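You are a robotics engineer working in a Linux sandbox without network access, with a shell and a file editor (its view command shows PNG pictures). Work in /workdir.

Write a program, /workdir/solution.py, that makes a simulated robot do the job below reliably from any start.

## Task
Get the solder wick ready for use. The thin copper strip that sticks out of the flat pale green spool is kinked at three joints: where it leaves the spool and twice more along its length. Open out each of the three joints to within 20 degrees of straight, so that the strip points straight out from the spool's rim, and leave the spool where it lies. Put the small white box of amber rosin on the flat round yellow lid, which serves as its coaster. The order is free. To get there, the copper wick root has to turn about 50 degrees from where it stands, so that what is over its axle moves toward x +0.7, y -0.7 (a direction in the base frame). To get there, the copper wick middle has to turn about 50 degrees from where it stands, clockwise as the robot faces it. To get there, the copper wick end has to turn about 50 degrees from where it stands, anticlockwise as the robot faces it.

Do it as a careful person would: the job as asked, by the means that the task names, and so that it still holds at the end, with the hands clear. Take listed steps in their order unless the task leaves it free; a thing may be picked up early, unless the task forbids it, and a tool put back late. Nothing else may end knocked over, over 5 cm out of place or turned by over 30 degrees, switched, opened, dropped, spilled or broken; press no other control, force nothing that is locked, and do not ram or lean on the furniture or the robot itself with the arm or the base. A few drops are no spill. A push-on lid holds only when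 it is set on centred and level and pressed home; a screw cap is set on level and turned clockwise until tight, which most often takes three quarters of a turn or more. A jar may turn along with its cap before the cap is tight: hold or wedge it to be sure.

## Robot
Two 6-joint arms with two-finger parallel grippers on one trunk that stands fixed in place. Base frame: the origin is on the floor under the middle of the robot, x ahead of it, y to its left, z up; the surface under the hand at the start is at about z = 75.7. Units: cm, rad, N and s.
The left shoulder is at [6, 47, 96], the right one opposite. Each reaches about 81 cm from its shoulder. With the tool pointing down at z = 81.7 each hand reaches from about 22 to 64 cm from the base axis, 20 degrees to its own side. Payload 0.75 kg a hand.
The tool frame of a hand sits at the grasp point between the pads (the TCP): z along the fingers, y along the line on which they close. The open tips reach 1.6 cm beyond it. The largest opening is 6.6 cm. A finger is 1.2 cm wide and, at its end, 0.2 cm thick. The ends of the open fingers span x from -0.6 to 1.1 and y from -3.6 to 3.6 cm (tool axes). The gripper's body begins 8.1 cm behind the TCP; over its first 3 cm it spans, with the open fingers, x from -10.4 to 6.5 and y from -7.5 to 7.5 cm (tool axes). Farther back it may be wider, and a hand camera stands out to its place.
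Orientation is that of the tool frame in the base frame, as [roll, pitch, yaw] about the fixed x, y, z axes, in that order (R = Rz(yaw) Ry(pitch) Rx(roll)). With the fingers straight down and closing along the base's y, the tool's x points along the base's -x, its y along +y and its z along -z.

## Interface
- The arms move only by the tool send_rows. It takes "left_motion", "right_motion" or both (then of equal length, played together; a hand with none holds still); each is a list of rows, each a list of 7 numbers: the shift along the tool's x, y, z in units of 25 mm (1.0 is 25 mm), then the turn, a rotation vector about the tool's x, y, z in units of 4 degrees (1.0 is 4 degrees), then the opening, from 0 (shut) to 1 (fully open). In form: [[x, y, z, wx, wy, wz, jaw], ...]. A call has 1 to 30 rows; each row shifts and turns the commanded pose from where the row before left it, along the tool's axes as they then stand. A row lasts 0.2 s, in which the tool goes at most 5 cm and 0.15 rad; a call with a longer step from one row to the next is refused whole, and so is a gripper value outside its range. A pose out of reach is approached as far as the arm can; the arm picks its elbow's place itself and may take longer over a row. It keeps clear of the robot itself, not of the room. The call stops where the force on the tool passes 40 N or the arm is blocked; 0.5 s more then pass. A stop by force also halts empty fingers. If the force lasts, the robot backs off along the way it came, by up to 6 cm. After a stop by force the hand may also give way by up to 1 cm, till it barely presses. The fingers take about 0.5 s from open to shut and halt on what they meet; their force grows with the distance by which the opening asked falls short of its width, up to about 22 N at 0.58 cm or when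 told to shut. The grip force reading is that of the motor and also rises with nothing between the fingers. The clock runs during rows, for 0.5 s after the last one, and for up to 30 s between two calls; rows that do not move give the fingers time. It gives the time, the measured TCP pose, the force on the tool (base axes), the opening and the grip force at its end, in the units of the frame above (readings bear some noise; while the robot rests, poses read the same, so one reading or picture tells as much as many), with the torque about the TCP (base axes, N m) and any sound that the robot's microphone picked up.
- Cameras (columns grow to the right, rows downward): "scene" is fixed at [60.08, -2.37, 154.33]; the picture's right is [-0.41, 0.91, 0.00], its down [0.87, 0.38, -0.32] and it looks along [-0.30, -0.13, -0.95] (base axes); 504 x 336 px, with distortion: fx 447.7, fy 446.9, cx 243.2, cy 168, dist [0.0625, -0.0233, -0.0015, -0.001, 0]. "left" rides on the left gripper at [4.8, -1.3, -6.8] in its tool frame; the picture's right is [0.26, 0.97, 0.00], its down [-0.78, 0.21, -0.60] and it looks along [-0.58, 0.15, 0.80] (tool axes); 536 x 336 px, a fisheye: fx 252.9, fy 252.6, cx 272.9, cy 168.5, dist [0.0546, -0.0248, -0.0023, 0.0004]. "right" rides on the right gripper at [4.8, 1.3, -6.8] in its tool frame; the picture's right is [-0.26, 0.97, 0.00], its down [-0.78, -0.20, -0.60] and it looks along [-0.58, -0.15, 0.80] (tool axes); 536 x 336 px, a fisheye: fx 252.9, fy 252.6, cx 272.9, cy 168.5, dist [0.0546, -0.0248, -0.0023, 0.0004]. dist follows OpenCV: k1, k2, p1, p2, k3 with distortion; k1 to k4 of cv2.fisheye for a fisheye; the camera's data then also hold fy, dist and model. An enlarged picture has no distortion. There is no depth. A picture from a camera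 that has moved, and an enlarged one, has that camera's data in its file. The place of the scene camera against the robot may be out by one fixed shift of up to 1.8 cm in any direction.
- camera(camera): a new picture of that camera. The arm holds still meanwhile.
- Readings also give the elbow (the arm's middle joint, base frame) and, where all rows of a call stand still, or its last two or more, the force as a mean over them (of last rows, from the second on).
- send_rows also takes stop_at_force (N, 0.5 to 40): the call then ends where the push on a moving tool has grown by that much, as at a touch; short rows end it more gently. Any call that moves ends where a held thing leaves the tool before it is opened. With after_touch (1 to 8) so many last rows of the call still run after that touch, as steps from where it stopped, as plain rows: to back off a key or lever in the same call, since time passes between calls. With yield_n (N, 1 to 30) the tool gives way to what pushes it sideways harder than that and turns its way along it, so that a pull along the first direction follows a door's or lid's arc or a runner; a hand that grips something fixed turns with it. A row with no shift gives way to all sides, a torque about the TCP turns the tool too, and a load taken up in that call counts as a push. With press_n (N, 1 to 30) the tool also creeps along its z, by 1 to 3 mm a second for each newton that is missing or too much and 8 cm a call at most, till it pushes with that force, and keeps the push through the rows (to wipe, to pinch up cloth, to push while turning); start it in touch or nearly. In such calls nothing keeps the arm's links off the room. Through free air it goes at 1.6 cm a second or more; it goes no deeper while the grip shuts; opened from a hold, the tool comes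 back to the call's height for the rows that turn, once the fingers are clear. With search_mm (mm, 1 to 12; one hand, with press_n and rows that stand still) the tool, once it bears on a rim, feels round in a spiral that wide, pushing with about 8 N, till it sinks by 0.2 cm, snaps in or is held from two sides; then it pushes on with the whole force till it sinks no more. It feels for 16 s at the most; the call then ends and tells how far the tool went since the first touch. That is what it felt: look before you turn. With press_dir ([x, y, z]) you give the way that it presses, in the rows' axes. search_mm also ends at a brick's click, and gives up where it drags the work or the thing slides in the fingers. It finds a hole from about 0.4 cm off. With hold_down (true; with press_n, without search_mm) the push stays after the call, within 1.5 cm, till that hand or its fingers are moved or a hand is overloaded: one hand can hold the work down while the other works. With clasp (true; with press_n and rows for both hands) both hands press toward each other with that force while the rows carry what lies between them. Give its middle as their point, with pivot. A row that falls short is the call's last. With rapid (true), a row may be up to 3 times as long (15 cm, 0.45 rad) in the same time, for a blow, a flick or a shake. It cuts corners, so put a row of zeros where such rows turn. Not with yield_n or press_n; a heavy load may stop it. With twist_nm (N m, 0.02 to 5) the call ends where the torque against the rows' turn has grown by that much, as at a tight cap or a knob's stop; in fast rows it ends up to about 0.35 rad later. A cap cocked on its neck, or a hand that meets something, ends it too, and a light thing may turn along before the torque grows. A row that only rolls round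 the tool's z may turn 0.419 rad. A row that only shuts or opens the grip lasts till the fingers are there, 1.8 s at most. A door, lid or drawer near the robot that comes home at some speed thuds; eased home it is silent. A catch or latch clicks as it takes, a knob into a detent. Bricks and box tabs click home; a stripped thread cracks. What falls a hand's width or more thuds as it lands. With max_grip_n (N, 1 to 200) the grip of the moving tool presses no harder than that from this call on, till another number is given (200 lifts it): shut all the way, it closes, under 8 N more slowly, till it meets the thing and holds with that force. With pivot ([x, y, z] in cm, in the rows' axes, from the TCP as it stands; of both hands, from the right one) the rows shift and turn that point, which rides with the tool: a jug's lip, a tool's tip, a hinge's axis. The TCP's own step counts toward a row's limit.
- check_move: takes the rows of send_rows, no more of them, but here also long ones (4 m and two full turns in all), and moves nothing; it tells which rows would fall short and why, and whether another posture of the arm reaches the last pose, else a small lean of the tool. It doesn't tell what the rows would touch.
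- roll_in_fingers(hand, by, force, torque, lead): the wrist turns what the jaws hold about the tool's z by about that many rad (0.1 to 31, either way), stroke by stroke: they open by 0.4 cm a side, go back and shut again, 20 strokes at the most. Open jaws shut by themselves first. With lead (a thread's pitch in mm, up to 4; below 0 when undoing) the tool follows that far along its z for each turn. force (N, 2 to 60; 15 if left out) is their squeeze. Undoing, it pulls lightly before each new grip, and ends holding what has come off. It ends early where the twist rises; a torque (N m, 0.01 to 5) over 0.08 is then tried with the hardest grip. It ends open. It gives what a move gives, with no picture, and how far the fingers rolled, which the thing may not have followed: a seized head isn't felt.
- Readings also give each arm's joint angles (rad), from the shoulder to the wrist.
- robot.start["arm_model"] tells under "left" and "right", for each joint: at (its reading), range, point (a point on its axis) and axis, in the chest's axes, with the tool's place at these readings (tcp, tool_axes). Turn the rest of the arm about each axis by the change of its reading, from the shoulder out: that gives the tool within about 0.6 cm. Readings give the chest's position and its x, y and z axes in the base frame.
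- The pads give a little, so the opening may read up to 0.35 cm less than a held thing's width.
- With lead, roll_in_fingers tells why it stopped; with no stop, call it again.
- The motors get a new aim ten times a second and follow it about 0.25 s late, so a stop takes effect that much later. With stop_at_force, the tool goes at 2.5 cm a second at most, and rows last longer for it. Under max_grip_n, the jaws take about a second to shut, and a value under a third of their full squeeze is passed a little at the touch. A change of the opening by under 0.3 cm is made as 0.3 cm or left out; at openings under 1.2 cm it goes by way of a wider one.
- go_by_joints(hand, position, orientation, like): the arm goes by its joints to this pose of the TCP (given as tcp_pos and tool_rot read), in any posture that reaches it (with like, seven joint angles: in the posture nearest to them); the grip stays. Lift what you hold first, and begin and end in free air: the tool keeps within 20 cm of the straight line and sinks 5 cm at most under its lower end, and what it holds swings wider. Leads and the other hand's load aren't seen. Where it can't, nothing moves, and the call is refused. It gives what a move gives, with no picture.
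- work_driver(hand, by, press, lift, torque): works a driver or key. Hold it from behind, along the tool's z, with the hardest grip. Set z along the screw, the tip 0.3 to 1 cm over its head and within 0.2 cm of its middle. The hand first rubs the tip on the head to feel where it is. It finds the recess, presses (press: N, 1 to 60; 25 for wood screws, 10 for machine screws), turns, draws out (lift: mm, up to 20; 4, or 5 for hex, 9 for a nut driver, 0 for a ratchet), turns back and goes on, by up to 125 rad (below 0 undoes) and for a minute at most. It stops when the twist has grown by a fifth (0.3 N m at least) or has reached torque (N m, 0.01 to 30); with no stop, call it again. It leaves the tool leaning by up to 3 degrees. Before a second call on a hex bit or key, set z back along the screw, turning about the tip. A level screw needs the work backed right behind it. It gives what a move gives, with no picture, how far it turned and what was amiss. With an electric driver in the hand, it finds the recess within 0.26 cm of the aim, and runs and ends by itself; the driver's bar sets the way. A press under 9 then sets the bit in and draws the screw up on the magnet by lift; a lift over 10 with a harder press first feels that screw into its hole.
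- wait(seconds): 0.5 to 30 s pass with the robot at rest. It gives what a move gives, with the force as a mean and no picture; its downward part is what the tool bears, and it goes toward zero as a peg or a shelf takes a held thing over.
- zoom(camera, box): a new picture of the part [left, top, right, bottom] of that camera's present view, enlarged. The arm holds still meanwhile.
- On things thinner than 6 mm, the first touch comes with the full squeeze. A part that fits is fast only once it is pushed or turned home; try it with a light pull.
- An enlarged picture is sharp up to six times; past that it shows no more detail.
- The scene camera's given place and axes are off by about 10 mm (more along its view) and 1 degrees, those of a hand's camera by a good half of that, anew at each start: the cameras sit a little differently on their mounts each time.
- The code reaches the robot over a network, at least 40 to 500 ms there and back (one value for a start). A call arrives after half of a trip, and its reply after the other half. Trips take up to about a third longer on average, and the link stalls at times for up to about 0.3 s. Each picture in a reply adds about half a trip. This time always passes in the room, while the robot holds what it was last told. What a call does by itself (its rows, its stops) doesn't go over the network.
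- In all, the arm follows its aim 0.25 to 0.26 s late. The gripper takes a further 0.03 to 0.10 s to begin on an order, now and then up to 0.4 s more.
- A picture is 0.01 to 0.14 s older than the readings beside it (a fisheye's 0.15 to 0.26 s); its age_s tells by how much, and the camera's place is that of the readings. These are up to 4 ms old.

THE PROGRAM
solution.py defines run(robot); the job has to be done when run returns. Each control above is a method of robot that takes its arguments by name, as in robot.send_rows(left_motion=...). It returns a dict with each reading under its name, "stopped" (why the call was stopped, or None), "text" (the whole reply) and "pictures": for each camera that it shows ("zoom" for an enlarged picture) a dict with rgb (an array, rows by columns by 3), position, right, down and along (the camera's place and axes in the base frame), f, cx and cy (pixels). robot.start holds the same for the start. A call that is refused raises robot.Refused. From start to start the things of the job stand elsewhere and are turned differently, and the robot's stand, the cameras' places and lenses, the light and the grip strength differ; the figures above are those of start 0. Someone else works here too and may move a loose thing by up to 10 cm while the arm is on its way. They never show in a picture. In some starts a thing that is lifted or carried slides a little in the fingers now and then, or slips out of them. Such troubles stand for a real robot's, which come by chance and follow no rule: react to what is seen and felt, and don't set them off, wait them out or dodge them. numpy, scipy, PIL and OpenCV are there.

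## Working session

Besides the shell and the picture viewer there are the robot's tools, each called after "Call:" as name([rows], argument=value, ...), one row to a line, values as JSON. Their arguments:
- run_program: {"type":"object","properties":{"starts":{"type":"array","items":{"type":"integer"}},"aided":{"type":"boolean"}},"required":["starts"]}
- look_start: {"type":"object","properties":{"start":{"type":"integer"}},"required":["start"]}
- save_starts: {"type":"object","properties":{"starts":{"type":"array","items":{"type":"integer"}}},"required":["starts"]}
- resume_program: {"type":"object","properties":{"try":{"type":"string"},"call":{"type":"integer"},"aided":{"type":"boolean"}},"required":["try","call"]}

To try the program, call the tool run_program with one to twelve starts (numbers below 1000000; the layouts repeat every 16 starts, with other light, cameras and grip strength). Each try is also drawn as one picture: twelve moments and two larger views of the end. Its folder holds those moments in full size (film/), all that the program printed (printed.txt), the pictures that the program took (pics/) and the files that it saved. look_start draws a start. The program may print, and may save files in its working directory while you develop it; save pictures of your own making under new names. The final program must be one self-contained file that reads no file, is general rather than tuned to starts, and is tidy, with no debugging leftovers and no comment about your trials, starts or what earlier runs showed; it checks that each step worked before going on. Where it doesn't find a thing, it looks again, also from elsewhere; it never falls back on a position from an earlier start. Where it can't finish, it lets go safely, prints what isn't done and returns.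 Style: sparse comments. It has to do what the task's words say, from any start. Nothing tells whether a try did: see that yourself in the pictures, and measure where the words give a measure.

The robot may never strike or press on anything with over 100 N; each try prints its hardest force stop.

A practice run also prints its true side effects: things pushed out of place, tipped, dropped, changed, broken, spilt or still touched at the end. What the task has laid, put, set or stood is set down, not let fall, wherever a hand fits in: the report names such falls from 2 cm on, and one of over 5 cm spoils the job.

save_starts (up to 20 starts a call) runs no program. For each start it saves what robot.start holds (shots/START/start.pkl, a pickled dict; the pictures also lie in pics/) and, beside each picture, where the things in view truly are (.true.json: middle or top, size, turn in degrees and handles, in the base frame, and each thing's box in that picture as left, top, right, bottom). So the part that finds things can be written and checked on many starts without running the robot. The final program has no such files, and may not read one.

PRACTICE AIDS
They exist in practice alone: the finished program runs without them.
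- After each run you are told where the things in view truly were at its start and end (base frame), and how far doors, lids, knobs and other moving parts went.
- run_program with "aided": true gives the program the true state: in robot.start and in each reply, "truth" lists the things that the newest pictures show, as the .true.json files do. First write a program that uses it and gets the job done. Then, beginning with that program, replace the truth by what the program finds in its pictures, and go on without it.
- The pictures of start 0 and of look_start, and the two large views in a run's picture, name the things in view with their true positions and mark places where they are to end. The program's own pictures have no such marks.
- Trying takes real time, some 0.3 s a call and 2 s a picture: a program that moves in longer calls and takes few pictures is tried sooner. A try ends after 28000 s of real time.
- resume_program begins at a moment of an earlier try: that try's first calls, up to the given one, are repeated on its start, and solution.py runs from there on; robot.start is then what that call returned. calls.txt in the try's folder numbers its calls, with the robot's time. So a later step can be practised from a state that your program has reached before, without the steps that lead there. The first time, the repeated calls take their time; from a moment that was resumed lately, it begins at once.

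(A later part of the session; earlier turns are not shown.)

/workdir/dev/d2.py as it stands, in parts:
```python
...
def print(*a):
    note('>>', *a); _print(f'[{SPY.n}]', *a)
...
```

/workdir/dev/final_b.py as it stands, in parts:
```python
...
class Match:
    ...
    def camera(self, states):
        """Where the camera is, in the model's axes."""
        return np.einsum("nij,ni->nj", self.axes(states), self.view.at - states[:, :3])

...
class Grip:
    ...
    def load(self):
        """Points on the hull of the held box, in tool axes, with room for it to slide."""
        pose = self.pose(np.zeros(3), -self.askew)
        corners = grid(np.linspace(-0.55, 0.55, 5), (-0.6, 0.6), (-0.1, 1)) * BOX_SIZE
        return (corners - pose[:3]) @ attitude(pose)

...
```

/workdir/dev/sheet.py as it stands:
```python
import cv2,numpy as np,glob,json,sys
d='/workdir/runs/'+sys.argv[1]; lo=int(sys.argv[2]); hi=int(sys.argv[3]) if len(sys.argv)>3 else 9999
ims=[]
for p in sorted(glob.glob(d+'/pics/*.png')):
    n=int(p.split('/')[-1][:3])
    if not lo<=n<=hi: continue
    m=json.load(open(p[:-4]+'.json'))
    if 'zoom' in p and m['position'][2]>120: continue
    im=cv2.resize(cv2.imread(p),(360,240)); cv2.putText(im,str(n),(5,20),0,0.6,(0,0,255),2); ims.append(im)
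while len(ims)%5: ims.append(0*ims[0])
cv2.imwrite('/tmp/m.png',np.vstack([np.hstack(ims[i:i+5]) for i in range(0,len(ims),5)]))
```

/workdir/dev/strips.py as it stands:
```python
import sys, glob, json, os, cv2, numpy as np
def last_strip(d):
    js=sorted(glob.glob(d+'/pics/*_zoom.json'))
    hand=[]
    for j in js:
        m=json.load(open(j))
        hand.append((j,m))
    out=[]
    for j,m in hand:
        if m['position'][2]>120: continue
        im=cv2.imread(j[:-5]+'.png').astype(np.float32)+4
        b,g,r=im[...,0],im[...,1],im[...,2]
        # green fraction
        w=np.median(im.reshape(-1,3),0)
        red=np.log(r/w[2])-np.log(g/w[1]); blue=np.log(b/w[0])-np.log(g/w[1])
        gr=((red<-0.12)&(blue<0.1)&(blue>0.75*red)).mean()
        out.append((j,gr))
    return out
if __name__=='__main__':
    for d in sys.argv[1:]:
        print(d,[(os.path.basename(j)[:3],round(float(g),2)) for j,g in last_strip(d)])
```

View /workdir/runs/038_start193/film.png

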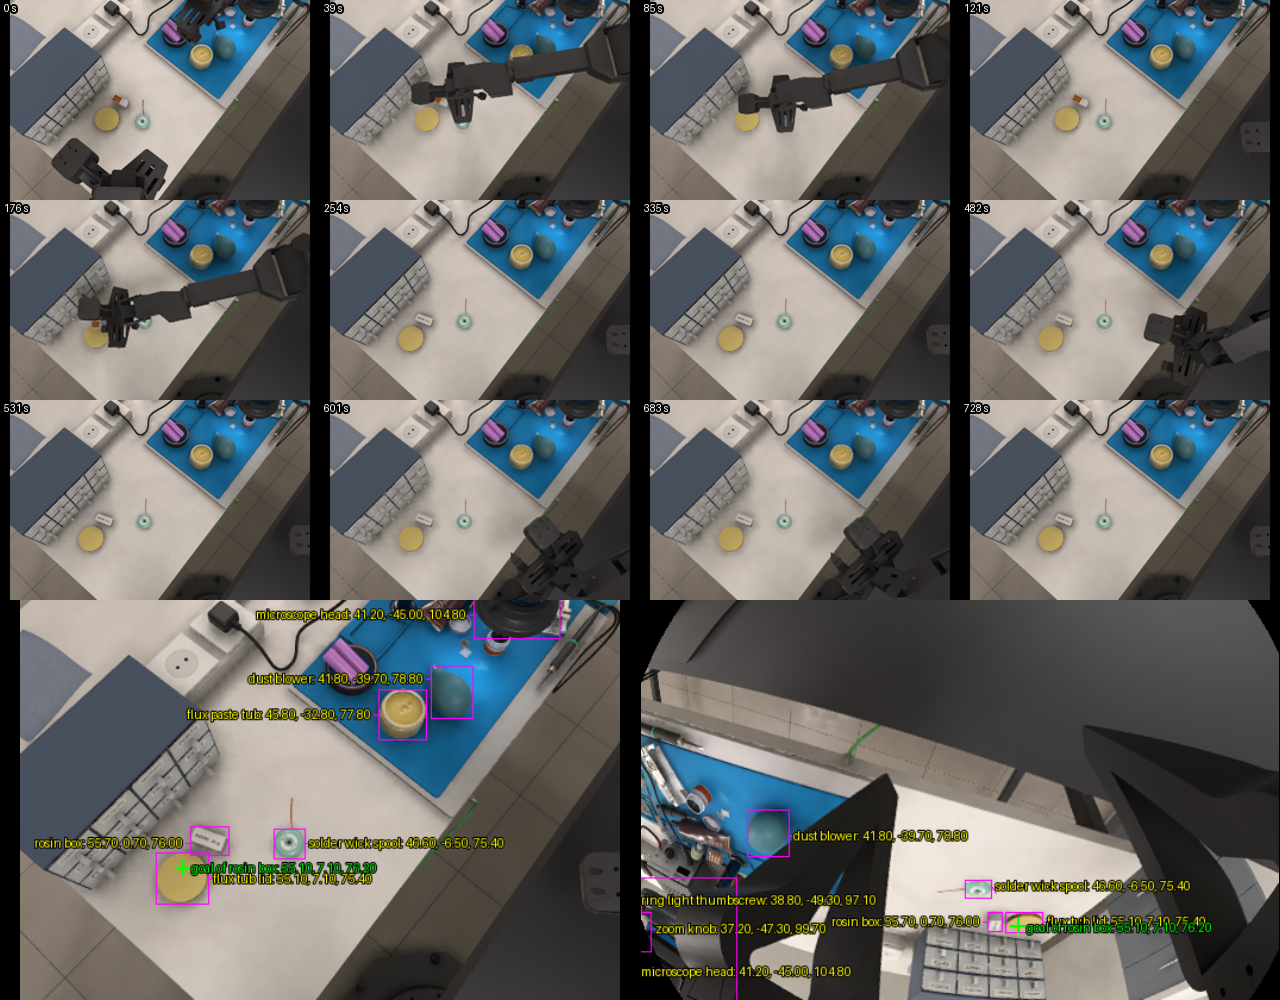

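```bash
cd /workdir; grep -n camera runs/038_start193/calls.txt | head -6; python3 dev/sheet.py 038_start193 95 215
```

```text
3:3 8.0 s camera
90:90 120.6 s camera
156:156 207.5 s camera
168:168 222.6 s camera
170:170 225.2 s camera
172:172 227.9 s camera
```

View /tmp/m.png

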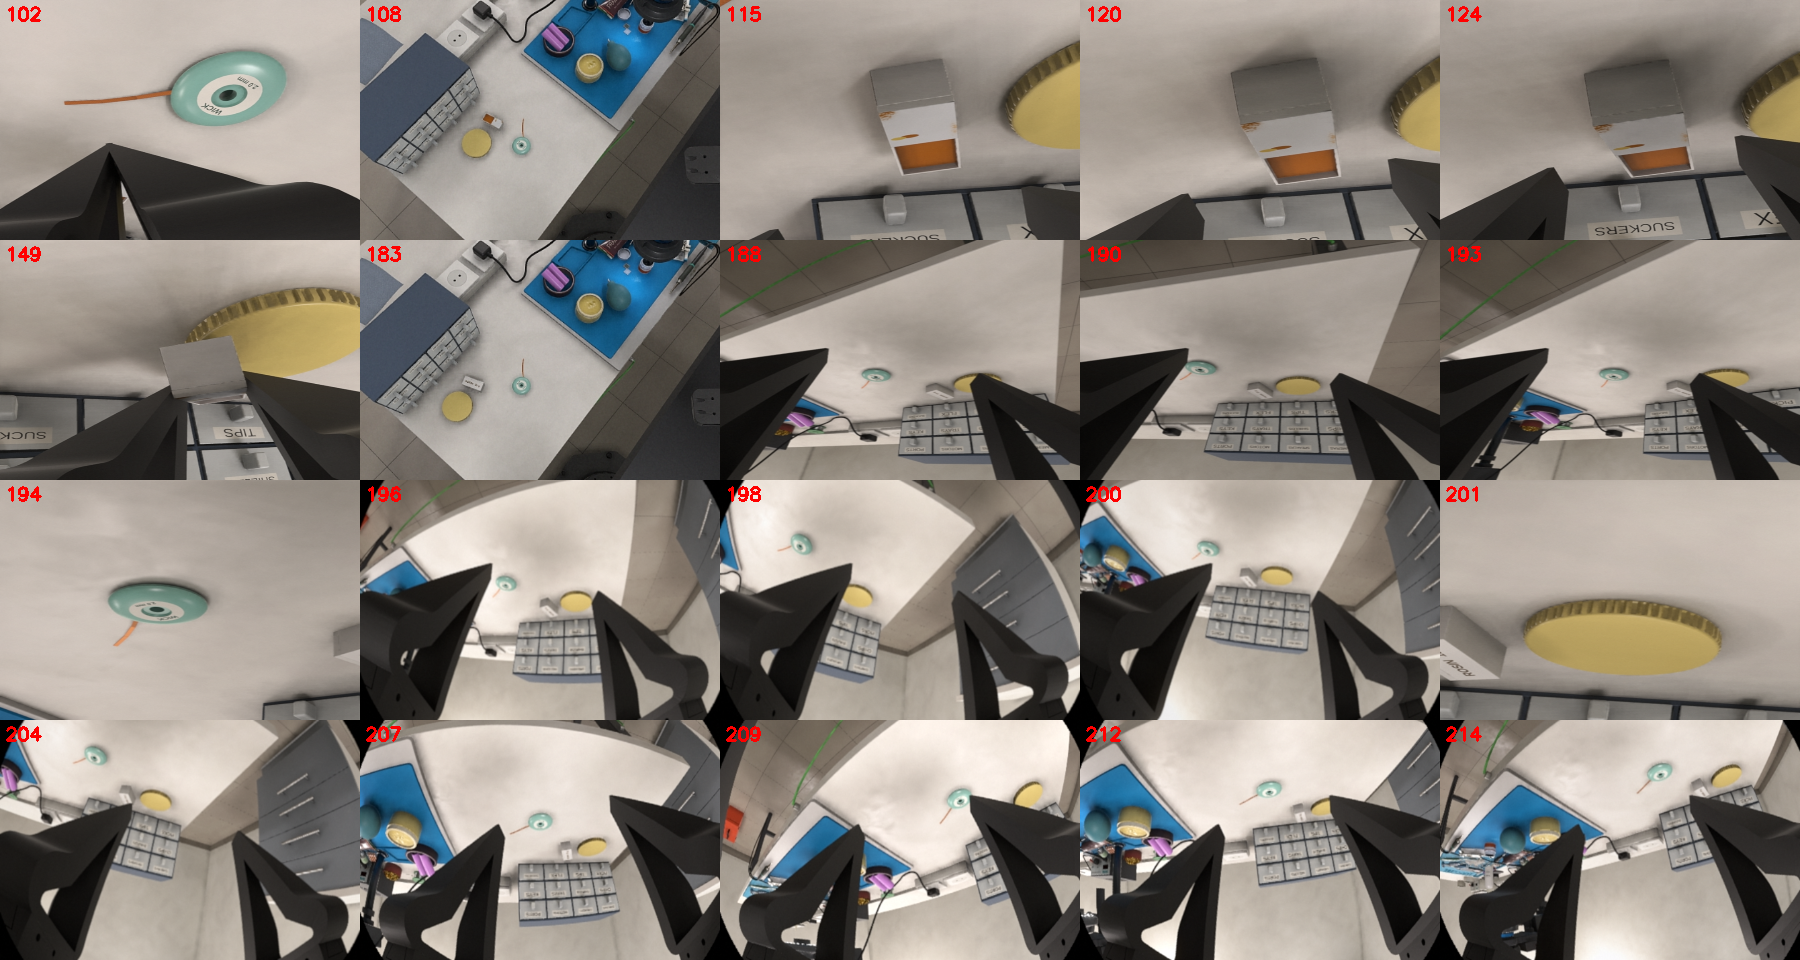

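```bash
cd /workdir; sed -n 90,156p runs/038_start193/calls.txt | awk '{printf "%s:%s:%s ", $1,$2,substr($4,1,4)}'; echo; python3 dev/strips.py runs/033_start177 | cut -c1-400; python3 - <<'E'
import cv2,numpy as np,glob,json
ps=['runs/038_start193/pics/124_zoom.png','runs/038_start193/pics/149_zoom.png','runs/031_start161/pics/155_zoom.png']
c=[p for p in sorted(glob.glob('runs/033_start177/pics/*_zoom.png')) if json.load(open(p[:-4]+'.json'))['position'][2]<120]
ps.append(c[-1])
for p in ps: m=json.load(open(p[:-4]+'.json')); print(p,m['position'],m['along'])
cv2.imwrite('/tmp/m.png',np.hstack([cv2.resize(cv2.imread(p),(450,450)) for p in ps]))
E
cat > solution.py <<'E'
def run(robot):
    st = robot.start
    print({k: st[k] for k in ('right_tcp_pos', 'right_tool_rot', 'right_grip_width', 'right_gripper_force', 'right_contact_force')})
    for cam in ('right', 'left', 'scene'):
        r = robot.camera(camera=cam)
        tr = r.get('truth') or []
        if isinstance(tr, dict): tr = tr.get('things', tr)
        for t in tr:
            if t['name'] in ('rosin box', 'flux tub lid') and cam == 'right': print(t)
E
```

```text
90:120.6:came 91:120.9:zoom 92:121.7:zoom 93:122.2:zoom 94:131.7:send 95:132.6:send 96:132.8:zoom 97:134.8:send 98:136.1:send 99:137.4:send 100:138.3:send 101:138.6:zoom 102:140.4:send 103:141.3:send 104:141.5:zoom 105:143.3:send 106:144.5:send 107:145.6:send 108:146.7:send 109:147.9:send 110:149.0:send 111:150.7:send 112:152.1:send 113:153.2:send 114:154.3:send 115:155.4:send 116:156.5:send 117:158.0:send 118:159.3:send 119:160.7:send 120:161.9:send 121:163.3:send 122:164.6:send 123:166.0:send 124:167.1:send 125:168.0:send 126:168.2:zoom 127:169.7:send 128:170.8:send 129:171.9:send 130:173.2:send 131:174.5:send 132:175.6:send 133:176.7:send 134:177.9:send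 135:179.0:send 136:180.2:send 137:181.2:send 138:182.5:send 139:183.6:send 140:184.7:send 141:185.8:send 142:186.9:send 143:188.1:send 144:189.2:send 145:190.1:send 146:192.0:send 147:193.1:send 148:194.4:send 149:196.2:send 150:197.5:send 151:198.9:send 152:200.0:send 153:201.1:send 154:202.2:send 155:207.3:send 156:207.5:came 
runs/033_start177 [('010', 0.0), ('012', 0.0), ('014', 0.01), ('015', 0.04), ('020', 0.04), ('026', 0.05), ('053', 0.05), ('078', 0.05), ('102', 0.05), ('106', 0.06), ('118', 0.0), ('123', 0.0), ('128', 0.0), ('154', 0.0)]
runs/038_start193/pics/124_zoom.png [44.62, -6.73, 83.05] [0.9529, 0.0124, -0.3032]
runs/038_start193/pics/149_zoom.png [47.36, -4.41, 82.96] [0.8415, 0.4434, -0.3087]
runs/031_start161/pics/155_zoom.png [49.07, -4.01, 83.49] [0.7749, 0.5519, -0.3084]
runs/033_start177/pics/154_zoom.png [47.47, -3.93, 83.91] [0.841, 0.4395, -0.3156]
```

View /tmp/m.png

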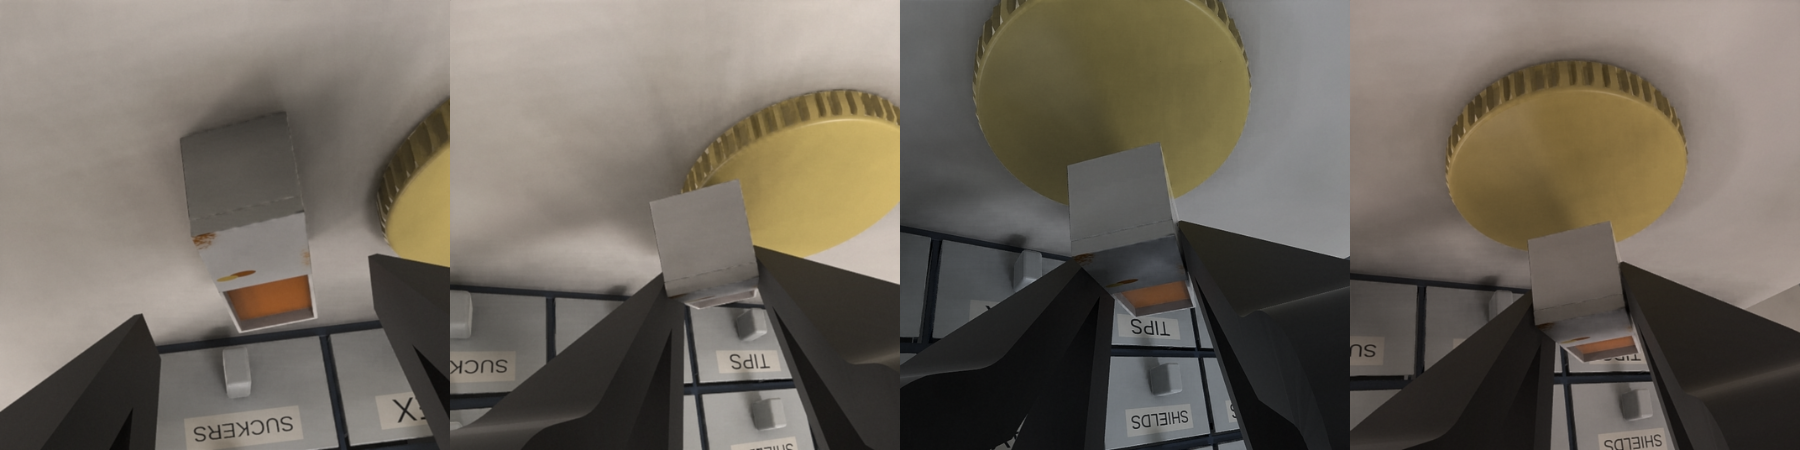

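```bash
cd /workdir; cat solution.py; ls; ls dev; cat dev/mk.sh; ls -d */ | head; ls runs 2>/dev/null | tail -12
```

```text
def run(robot):
    st = robot.start
    print({k: st[k] for k in ('right_tcp_pos', 'right_tool_rot', 'right_grip_width', 'right_gripper_force', 'right_contact_force')})
    for cam in ('right', 'left', 'scene'):
        r = robot.camera(camera=cam)
        tr = r.get('truth') or []
        if isinstance(tr, dict): tr = tr.get('things', tr)
        for t in tr:
            if t['name'] in ('rosin box', 'flux tub lid') and cam == 'right': print(t)
__pycache__
dev
pics
runs
shots
solution.py
start0
d1.py
d2.py
d3.py
d4.py
d5.py
e1.py
e2.py
e3.py
e4.py
e5.py
e6.py
e7.py
e8.py
e9.py
ed.py
final_a.py
final_b.py
lib0.py
lm.py
mk.sh
mont.py
p1.py
p2.py
p3.py
p3_old.py
p4.py
p4_old.py
p5.py
p6.py
rs.py
sheet.py
solution_dev_024.py
st.py
strips.py
t1.py
t10.py
t11.py
t12.py
t13.py
t14.py
t15.py
t16.py
t17.py
t18.py
t19.py
t2.py
t20.py
t21.py
t22.py
t23.py
t24.py
t25.py
t26.py
t27.py
t28.py
t3.py
t4.py
t40.py
t41.py
t42.py
t43.py
t5.py
t6.py
t7.py
t8.py
t9.py
tl.py
tu.py
#!/bin/bash
cd /workdir/dev; cat "$@" > /workdir/solution.py; python3 -m py_compile /workdir/solution.py && wc -l /workdir/solution.py
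__pycache__/
dev/
pics/
runs/
shots/
start0/
037_start165
037_start175
037_start178
037_start180
038_start188
038_start189
038_start190
038_start191
038_start192
038_start193
038_start194
038_start195
```

```bash
cd /workdir/dev; cat p4.py p5.py
```

```text
# ---------------------------------------------------------------- arms
# A pose is [x, y, z, yaw, lean, roll] of the point between the fingertips. With all angles zero
# the fingers point down; a lean takes the wrist and the camera back against the yaw's heading.

TIP, TIP_HALF_WIDTH, FULL_OPENING = 1.6, 0.48, 6.6
# How far each joint's aim may stray to either side before the joint overcomes its friction.
PLAY = np.array([0.14, 1.2, 0.4, 0.1, 0.22, 0.15])
NEAR_ENOUGH = np.array([0.09, 0.09, 0, 0.4, 0.4, 0.4])


def attitude(poses):
    poses = np.asarray(poses, float)
    angles = (poses[..., 3:] * (1, -1, 1)).reshape(-1, 3)
    axes = Rotation.from_euler("ZYX", angles, degrees=True).as_matrix() * (-1, 1, -1)
    return axes.reshape(poses.shape[:-1] + (3, 3))


def forearm_axes(joints):
    return turn("ZY", (joints[0], 90 - joints[1] + joints[2]))


def moved(poses, shift):
    poses = np.array(poses, float)
    poses[..., :3] += shift
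    return poses


def backed(poses, height):
    """The poses drawn up by that much and back the way they lean, which keeps the work in view."""
    down = attitude(poses)[..., 2]
    return moved(poses, height * (0.7 * down / down[..., 2:] + 0.3 * UP))


def behind(poses):
    """The level direction toward the camera's side of the hand."""
    return unit(attitude(poses)[..., 0] * (1, 1, 0))


def extent(change):
    """Size of a change of pose in cm, a turn counted by how far it swings the wrist."""
    return np.linalg.norm(change[:3]) + 0.35 * np.abs(change[3:]).sum()


def gripper_outline(opening):
    """Points on the gripper's hull, in tool axes from between the fingertips."""
    corners = [(0.5 + 0.29 * up, opening / 2 + 0.15 + 0.42 * up, -up) for up in np.linspace(0, 6.6, 7)]
    corners += [(2.5, y, -up) for y in (3.8, 7.6) for up in (8.8, 12)] + [(3, 3, -18), (3, 3, -22)]
    corners += [(-x, y, z) for x, y, z in corners]
    corners += [(-10.8, 3, -10.4), (-11.6, 3, -13), (-7, 3, -10.4), (-7, 3, -15.8),
                (5.7, 2.8, -8.6), (6.8, 2.8, -8.8), (6.8, 2.8, -11)]
    return np.array(corners + [(x, -y, z) for x, y, z in corners], float)


class Hand:
    """An arm and its camera. Its places are those of the scene camera: its readings less a shift."""

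    def __init__(self, robot, side):
        self.robot, self.side = robot, side
        start = robot.start
        model = start["arm_model"][side]
        joints = np.array(model["point"], float)
        self.shoulder = start["chest position"] + joints[1] @ np.array(start["chest axes"])
        self.upper_arm = np.linalg.norm(joints[3] - joints[1])
        self.forearm = np.linalg.norm(joints[5] - joints[3])
        self.length = np.linalg.norm(model["tcp"] - joints[5]) + TIP
        outward = np.sign(self.shoulder[1])
        self.rest = np.array([12, 19 * outward, 97, -35 * outward, 0, 0], float)
        self.lookout = np.array([30, 7 * outward, 90], float)
        self.shift, self.camera_offset, self.shunned = np.zeros(3), None, []
        self.read(start)
        self.aim, self.opening, self.slack = self.pose.copy(), FULL_OPENING, 0 * PLAY
        self.mounted = View(start["pictures"][side]), self.pose[:3].copy(), self.axes

    def read(self, reply):
        self.axes = Rotation.from_euler("xyz", reply[self.side + "_tool_rot"]).as_matrix()
        self.pose = self.pose_of(reply[self.side + "_tcp_pos"] + TIP * self.axes[:, 2] - self.shift, self.axes)
        self.width = reply[self.side + "_grip_width"]

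    def pose_of(self, tips, axes):
        angles = Rotation.from_matrix(axes * (-1, 1, -1)).as_euler("ZYX", degrees=True)
        return self.unwound(np.concatenate([tips, angles * (1, -1, 1)]))

    def align(self, error):
        """Takes up the difference between where this hand and the scene camera see a thing."""
        self.shift = self.shift + error
        self.pose, self.aim, self.rest, self.lookout, self.shoulder = (
            moved(place, -error) for place in (self.pose, self.aim, self.rest, self.lookout, self.shoulder))

    def forget_calibration(self):
        self.align(-self.shift)
        self.camera_offset = None

    def unwound(self, poses):
        """The same poses with the yaw counted the way that the wrist can turn to it."""
        poses = np.array(poses, float)
        span = poses[..., :3] - self.length * attitude(poses)[..., 2] - self.shoulder
        azimuth = bearing(span)
        poses[..., 3] = azimuth + wrap(poses[..., 3] - azimuth)
        return poses

    def joints(self, pose):
        """Angles of the shoulder (round and up), the elbow and the wrist (roll, bend and twist)."""
        axes, upper, fore = attitude(pose), self.upper_arm, self.forearm
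        span = pose[:3] - self.length * axes[:, 2] - self.shoulder
        elbow = np.arccos(np.clip((span @ span - upper**2 - fore**2) / (2 * upper * fore), -1, 1))
        up = np.arcsin(unit(span)[2]) + np.arctan2(fore * np.sin(elbow), upper + fore * np.cos(elbow))
        arm = [bearing(span), np.degrees(up), np.degrees(elbow)]
        return np.append(arm, Rotation.from_matrix(forearm_axes(arm).T @ axes).as_euler("ZYZ", degrees=True))

    def pose_at(self, joints):
        upper, fore = turn("ZY", (joints[0], 90 - joints[1])), forearm_axes(joints)
        axes = fore @ turn("ZYZ", joints[3:])
        span = self.upper_arm * upper + self.forearm * fore + self.length * axes
        return self.pose_of(self.shoulder + span[:, 2], axes)

    def posture(self, poses):
        """Points on the arm's hull, and how near the arm comes to its limits or to a shunned posture."""
        axes = attitude(poses)
        wrist = poses[..., :3] - self.length * axes[..., 2]
        out = unit(wrist - self.shoulder)
        span = np.linalg.norm(wrist - self.shoulder, axis=-1)
        spare = self.upper_arm + self.forearm - span
        along = np.minimum((self.upper_arm**2 + span**2 - self.forearm**2) / (2 * span),
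                           self.upper_arm - 0.01)[..., None]
        elbow = (self.shoulder + along * out
                 + np.sqrt(self.upper_arm**2 - along**2) * unit(UP - out * out[..., 2:]))
        forearm = unit(wrist - elbow)
        bend = angle_between(forearm, axes[..., 2])
        twist = angle_between(unit(np.cross(forearm, axes[..., 2])), axes[..., 1])
        strain = (0.2 * excess(5.5, spare)**2 + 0.5 * excess(3, spare)**2 + (excess(twist, 120) / 30)**2
                  + (excess(25, bend) / 5)**2 + (excess(bend, 110) / 5)**2)
        for place in self.shunned:
            strain += 0.3 * excess(6, np.linalg.norm(wrist - self.shoulder - place, axis=-1))**2
        hinge = unit(np.cross(UP, out))
        corner = elbow + 5.5 * np.cross(unit(elbow - self.shoulder), hinge)
        hull = [(point, 7) for point in (corner, (corner + elbow) / 2, elbow, elbow + 5 * forearm)]
        hull += [(elbow + part * (wrist - elbow), 2.5) for part in (0.33, 0.5, 0.67, 0.83, 1)]
        hull += [(elbow + part * (self.shoulder - elbow), 2.7) for part in (0.13, 0.26, 0.4, 0.55)]
        hull = [point + side * half * hinge for point, half in hull for side in (-1, 0, 1)]
        return np.stack(hull, -2), strain + 100 * ((spare < 1) | (twist > 166))

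    def move(self, *poses, opening=None, pace=2.8, rest=0):
        """Goes through the poses, by so many cm a row, and then stands still for some rows."""
        self.opening = self.opening if opening is None else opening
        path = [self.aim]
        for pose in poses:
            path += list(np.linspace(path[-1], pose, int(extent(pose - path[-1]) / pace) + 2)[1:])
        path = np.array(path + path[-1:] * rest)
        axes = attitude(path)
        shifts = np.einsum("nij,ni->nj", axes[:-1], np.diff(path[:, :3] - TIP * axes[..., 2], axis=0))
        turns = Rotation.from_matrix(axes[:-1].transpose(0, 2, 1) @ axes[1:]).as_rotvec(degrees=True)
        jaw = np.full(len(turns), self.opening / FULL_OPENING)
        rows = np.column_stack([shifts / 2.5, turns / 4, jaw]).tolist()
        for change in np.diff([self.joints(pose) for pose in path], axis=0):
            self.slack = np.clip(self.slack + wrap(change), -PLAY, PLAY)
        for first in range(0, len(rows), 30):
            reply = self.robot.send_rows(**{self.side + "_motion": rows[first:first + 30]})
            self.read(reply)
            self.aim = path[min(first + 30, len(rows))]
            if reply["stopped"] or np.linalg.norm(self.aim[:3] - self.pose[:3]) > 5.5:
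                self.aim, self.slack = self.pose.copy(), 0 * PLAY
                if "left the tool" not in str(reply["stopped"]):
                    self.shun()
                raise Trouble(f"the {self.side} hand fell short: {reply['stopped'] or 'out of reach'}")

    def shun(self):
        """Makes later plans keep away from the arm's present posture."""
        self.shunned.append(self.pose[:3] - self.length * self.axes[:, 2] - self.shoulder)

    def step_to(self, pose):
        """Takes up the play of the joints that turn back, then turns each by what it still lacks."""
        pose = pose - np.clip(pose - self.pose, -NEAR_ENOUGH, NEAR_ENOUGH)
        lack = wrap(self.joints(pose) - self.joints(self.pose))
        lack[np.abs(lack) < 0.06] = 0
        taut = self.joints(self.aim) + np.where(lack == 0, 0, np.sign(lack) * PLAY - self.slack)
        self.move(self.pose_at(taut), self.pose_at(taut + lack), pace=1.8)

    def glide(self, pose, step=0.7, within=0.6):
        """Goes to the pose along a straight line, in steps that each make up for the last one's error."""
        for point in np.linspace(self.pose, pose, int(extent(pose - self.pose) / step) + 2)[1:]:
            self.step_to(point)
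        for _ in range(3):
            if np.linalg.norm(pose[:3] - self.pose[:3]) > within:
                self.step_to(pose)

    def touch_down(self, pose):
        """Sinks toward the pose, and on below it, till something bears the hand; then lets up."""
        start, step = self.pose, 0.25
        free_aim, lost = self.aim, 0.0
        for _ in range(80):
            height = self.pose[2]
            if height < pose[2] - 2.5:
                break
            part = np.clip((start[2] - height + step) / max(start[2] - pose[2], 0.1), 0, 1)
            point = start + part * (pose - start)
            point[2] = height - step
            self.step_to(point)
            lost += self.pose[2] - point[2]
            if height - self.pose[2] > 0.6 * step:
                free_aim, lost = self.aim, 0.0
            elif lost > np.interp(self.pose[2] - pose[2], (0, 0.8), (0.65, 2.2)):
                self.move(free_aim)
                return
        raise Trouble(f"the {self.side} hand met nothing where it went down")

    def rise(self, height):
        self.glide(moved(self.pose, height * UP), step=0.8)

    def park(self):
        if extent(self.aim - self.rest) > 0.1:
            self.move(self.rest)

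    def face(self, point):
        """Turns the camera from the lookout so that it sees the point between the open fingers."""
        way = point - self.lookout
        lean = np.degrees(np.arctan2(np.hypot(*way[:2]), -way[2])) - 30
        pose = self.unwound([*self.lookout, bearing(way), lean, 0])
        self.move(pose, opening=FULL_OPENING, rest=2)

    def look(self, centre, radius, load=None):
        first, tips, axes = self.mounted
        box = first.frame(tips + axes @ self.axes.T @ (centre - self.pose[:3]), radius)
        return self.view(self.robot.zoom(camera=self.side, box=box)["pictures"]["zoom"], load)

    def view(self, picture, load=None):
        offset = np.zeros(3) if self.camera_offset is None else self.camera_offset
        view = View(picture, self.axes @ offset - self.shift, self.pose[:3])
        inner = self.width / 2 - 0.08
        finger = [(x * (0.55 + 0.27 * up), y, 0.05 - up) for up in (0, 5.5) for x in (-1, 1)
                  for y in (inner, inner + 0.26 + 0.36 * up)]
        for part in (finger, np.multiply(finger, (1, -1, 1)), *([] if load is None else [load])):
            view.hide(self.pose[:3] + part @ self.axes.T)
        return view

    def find_own_tips(self, backdrop):
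        """Measures where the camera truly sits, from the dark fingertips against the bench."""
        xs, ys = np.arange(-3, 3.6, 0.02), np.arange(-6.6, 6.6, 0.02)
        plane = np.stack(np.broadcast_arrays(xs[:, None], ys, 0.0), -1)
        brightest, found = 0.0, np.full(3, np.inf)
        for aside in ((-3, 0, 0), (-1, 4, 0), (-2, -4, 0), (3, 1, 0), (-5, 7, 0), (-5, -7, 0)):
            self.face(backdrop + aside)
            view = self.look(self.pose[:3], 6.4)
            colour = sample(view.colour, view.pixels(self.pose[:3] + plane @ self.axes.T))
            brightest = np.maximum(brightest, colour.max(-1))
            camera = (view.at - self.pose[:3]) @ self.axes
            before, found = found, camera_offset(brightest, xs, ys, camera, self.width)
            if np.linalg.norm(found - before) < 0.08:
                self.camera_offset = found
                return
        raise Trouble(f"the {self.side} camera does not show the fingertips clearly")


def camera_offset(light, xs, ys, camera, opening):
    """How far the camera is off its given place, from a picture redrawn in the fingertips' plane."""
    dark = cv2.morphologyEx((light < 0.55).astype(np.uint8), cv2.MORPH_OPEN, np.ones((3, 3)))
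    _, labels = cv2.connectedComponents(dark)
    fronts, insides = [], []
    for side in (-1, 1):
        roots = labels[:, side * ys > 4.5]
        if not roots.any():
            return np.full(3, np.nan)
        rows, columns = np.nonzero(labels == np.bincount(roots[roots > 0]).argmax())
        x, y = xs[rows], side * ys[columns]
        inside = y[x > x.max() - 1.2].min()
        fronts.append(x[y < inside + 0.3].max())
        insides.append(side * inside)
    scale = (insides[1] - insides[0]) / opening
    if not 0.75 < scale < 1.3 or abs(fronts[1] - fronts[0]) > 0.3:
        return np.full(3, np.nan)
    seen = np.array([np.mean(fronts) - TIP_HALF_WIDTH * scale, np.mean(insides), 0])
    return -camera - (seen - camera) / scale


# ---------------------------------------------------------------- plans

PEAK, VALLEY, END = 1.25, 3.05, 4.3  # where to press, along the strip from its root
GRIP_HEIGHT, GRIP_DEPTH = 1.45, 0.7
CARRY_HEIGHT, GATE_HEIGHT = 2.9, 9.0
RELAY_COST, HOPELESS = 5.0, 45.0


class Room:
    """What stands on the bench, each as a distance map, a height and the least gap to keep from it."""

    def __init__(self, chart, cabinet, mat, things):
        self.chart, self.things, self.solids = chart, things, {}
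        self.microscope = [(mat + a, mat + b, radius) for a, b, radius in MICROSCOPE]
        beside_mat = chart.points[..., 1] - mat[1]
        self.solids["mat"] = ((beside_mat - 1.0).astype(np.float32), MAT_HEIGHT, 0.0)
        self.solids["clutter"] = ((beside_mat + 3.0).astype(np.float32), CLUTTER_HEIGHT, -1.0)
        if cabinet.any():
            outside, inside = (cv2.distanceTransform(mask.astype(np.uint8), cv2.DIST_L2, 5)
                               for mask in (~cabinet, cabinet))
            self.solids["cabinet"] = ((outside - inside) * chart.cell - 0.5, CABINET_HEIGHT + 0.5, 1.0)
        spool, box = things["spool"], things["box"]
        strip = Thing(spool.place(STRIP_ROOT + (STRIP_LENGTHS.sum() / 2, 0, 0)), spool.yaw)
        self.add("spool", spool, (0, 0), SPOOL_RADIUS, SPOOL_HEIGHT)
        self.add("strip", strip, (STRIP_LENGTHS.sum() / 2, 0), 0.1, strip_joints(spool.kinks)[:, 2].max())
        self.add("lid", things["lid"], (0, 0), LID_RADIUS, LID_HEIGHT)
        self.add("box", box, BOX_SIZE[:2] / 2, 0, box.at[2] - BENCH + BOX_SIZE[2])

    def add(self, name, thing, half, radius, height):
        out = np.abs(((self.chart.points - thing.at) @ turn("z", thing.yaw))[..., :2]) - half
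        field = np.linalg.norm(np.maximum(out, 0), axis=-1) + np.minimum(out.max(-1), 0) - radius
        self.solids[name] = (field.astype(np.float32), height, 0.7)

    def gap(self, name, points):
        field, height, _ = self.solids[name]
        beside, over = self.chart.read(field, points), points[..., 2] - BENCH - height
        return np.where((beside > 0) & (over > 0), np.hypot(beside, over), np.maximum(beside, over))

    def microscope_gap(self, points):
        gaps = []
        for a, b, radius in self.microscope:
            part = np.clip((points - a) @ (b - a) / np.sum((b - a)**2), 0, 1)[..., None]
            gaps.append(np.linalg.norm(points - a - part * (b - a), axis=-1) - radius)
        return np.min(gaps, axis=0)

    def cost(self, hand, poses, outline, touching=()):
        """How badly each pose strains the arm or crowds what stands about."""
        arm, cost = hand.posture(poses)
        points = poses[..., None, :3] + outline @ np.swapaxes(attitude(poses), -1, -2)
        margin = 0.5 + 0.13 * np.linalg.norm(outline, axis=-1)
        high = outline[:, 2] < -3
        cost = cost + 4 * excess(margin[high], points[..., high, 2] - BENCH).max(-1)**2
        for name in self.solids.keys() - set(touching):
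            gap, least = self.gap(name, points), self.solids[name][2]
            cost = cost + (excess(margin, gap)**2 + 8 * excess(least, gap)**2).max(-1)
        gap = self.microscope_gap(np.concatenate([arm, points[..., high, :]], -2)).min(-1)
        return cost + 0.5 * excess(4, gap)**2 + 12 * excess(2.2, gap)**2

    def gate(self, hand, poses):
        """Where the hand passes between travel and its work at each pose, swung clear of the microscope."""
        inward = unit((hand.shoulder - poses[..., :3]) * (1, 1, 0))
        gates = moved(backed(poses, BENCH + GATE_HEIGHT - poses[..., 2:3]), inward + 1.5 * behind(poses))
        lack = np.clip(4 - self.microscope_gap(hand.posture(gates)[0]).min(-1), 0, 3)
        return moved(gates, 1.5 * lack[..., None] * np.cross(inward, UP))

    def sidesteps(self, hand, load):
        """The two freest poses a short way beside the hand."""
        poses = moved(np.tile(hand.pose, (6, 1)), ring(3, 6, 1.0))
        outline = np.vstack([gripper_outline(hand.width), *([] if load is None else [load])])
        return poses[np.argsort(self.cost(hand, poses, outline))[:2]]

    def cost_of_visit(self, hand, poses, outline, touching):
        """The worst cost on the way from the hand's rest down to each pose."""
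        gates = self.gate(hand, poses)
        way = [gates + part * (hand.rest - gates) for part in (0.3, 0.15, 0)]
        way += [backed(poses, height) for height in (4.5, 2, 0)]
        return self.cost(hand, np.stack(way), outline, touching).max(0)


def posed(hand, points, angles):
    return hand.unwound(np.concatenate(np.broadcast_arrays(points, angles), -1))


def plan_press(room, hands):
    """Cost, hand and angles for pressing on the strip with the edge of the shut tips across it."""
    spool = room.things["spool"]
    spots = spool.place(along_strip((0, 0, 0), (PEAK, END)))
    choices = grid((-90, 90), (-24, -12, 0, 12, 24), range(0, 26, 5), range(-30, 31, 6))
    side, askew, lean, roll = choices.T
    angles = np.column_stack([spool.yaw + side + askew, lean, roll])
    options = []
    for hand in hands:
        poses = posed(hand, spots[:, None], angles)
        cost = room.cost_of_visit(hand, poses, gripper_outline(0), ["strip"])
        cost = cost.max(0) + (askew / 25)**2 + ((lean - 6) / 12)**2 + (roll / 25)**2
        options.append((cost.min(), hand, poses[0, cost.argmin(), 3:] - (spool.yaw, 0, 0)))
    return min(options, key=lambda option: option[0])


class Grip:
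    """A way to hold the box: the hand's turn against it and its lean. Shut askew, the fingers square it.

    For tight places, the fingers open less and take the box by its nearer end.
    """

    def __init__(self, hand, across, askew, tight, lean):
        self.hand, self.across, self.askew, self.tight, self.lean = hand, across, askew, tight, lean
        self.width = BOX_SIZE[1] if across % 180 == 0 else BOX_SIZE[0]
        self.opening = min(self.width + (1.9 if tight else 3.2) + abs(askew) / 20, FULL_OPENING)
        self.cost = ((self.width > BOX_SIZE[1]) + 1.5 * tight + (lean / (40 if lean > 0 else 20))**2
                     + (excess(lean, 33) / 7)**2 + abs(askew) * self.width / 60 + (askew / 35)**4)

    def pose(self, at, yaw):
        angles = np.stack(np.broadcast_arrays(yaw + self.across + self.askew, self.lean, 0.0), -1)
        pose = posed(self.hand, at + GRIP_HEIGHT * UP, angles)
        return moved(pose, GRIP_DEPTH * attitude(pose)[..., 2] + 1.2 * self.tight * behind(pose))

    def load(self):
        """Points on the hull of the held box, in tool axes, with room for it to slide."""
        pose = self.pose(np.zeros(3), -self.askew)
        corners = grid(np.linspace(-0.55, 0.55, 5), (-0.6, 0.6), (-0.1, 1)) * BOX_SIZE
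        return (corners - pose[:3]) @ attitude(pose)

    def cost_at(self, room, at, yaw, touching):
        outline = np.vstack([gripper_outline(self.opening), self.load()])
        return room.cost_of_visit(self.hand, self.pose(at, yaw), outline, touching)

    def route(self, room, start, at, tried=4):
        """Cost and poses of the best way to carry the box from the hand's pose to that spot."""
        yaws = np.arange(0.0, 360, 7.5)
        ends = self.pose(at, yaws)
        costs = self.cost_at(room, at, yaws, ["box", "lid"]) + ((ends[:, 3] - start[3]) / 120)**2
        level = self.pose((BENCH + CARRY_HEIGHT) * UP, 0.0)[2]
        outline, options = np.vstack([gripper_outline(self.width), self.load()]), []
        for k in np.argsort(costs)[:tried]:
            for back, higher in grid((0, 3, 6, 9, 12), (0, 2)):
                way = np.array([start, start, ends[k], ends[k]])
                way[1:3, 0] = np.minimum(way[1:3, 0], way[:, 0].max() - back)
                way[:, 2] = level + higher
                poses = np.linspace(way[:-1], way[1:], 12)
                along = room.cost(self.hand, poses, outline, ["box"]).mean(0)
                lengths = [extent(leg) for leg in np.diff(way, axis=0)]
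                options.append((costs[k] + (0.2 * along + 0.01) @ lengths + 0.5 * higher, way))
        return min(options, key=lambda option: option[0])


def relay_spot(room, hands):
    """A free place among the things that both arms reach with ease."""
    corners = np.array([thing.at for thing in room.things.values()])
    low, high = corners.min(0) - (3, 1, 0), corners.max(0) + (0, 1, 0)
    spots = grid(np.arange(low[0], high[0]), np.arange(low[1], high[1]), [BENCH])
    free = np.min([room.gap(name, spots) for name in room.solids], axis=0)
    far = np.max([np.linalg.norm(spots - hand.shoulder, axis=1) for hand in hands], axis=0)
    return spots[np.argmin(far + 3 * excess(5.5, free)**2)]


def plan_box(room, hands):
    """Cost, hand, grip and target of the box's next move: to the lid, or within the other arm's reach."""
    box, lid = room.things["box"], room.things["lid"]
    holds = [*grid((0, 180), range(-40, 41, 10), [False]), *grid((0, 180), range(-20, 21, 10), [True]),
             *grid((90, 270), range(-16, 17, 8), [False])]
    grips = [Grip(hand, *hold, lean) for hand in hands for hold in holds for lean in range(-12, 46, 3)]
    picks = [grip.cost + grip.cost_at(room, box.at, box.yaw, ["box"]) for grip in grips]
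    targets = [(0, lid.at + LID_HEIGHT * UP)]
    relay = relay_spot(room, hands)
    if apart(relay, box.at) > 5:
        targets.append((RELAY_COST, relay))
    best = (HOPELESS, None, None, None)
    for extra, target in targets:
        for k in np.argsort(picks):
            if picks[k] + extra >= best[0]:
                break
            grip = grips[k]
            cost = picks[k] + extra + grip.route(room, grip.pose(box.at, box.yaw), target, 1)[0]
            if cost < best[0]:
                best = (cost, grip.hand, grip, target)
    return best
```

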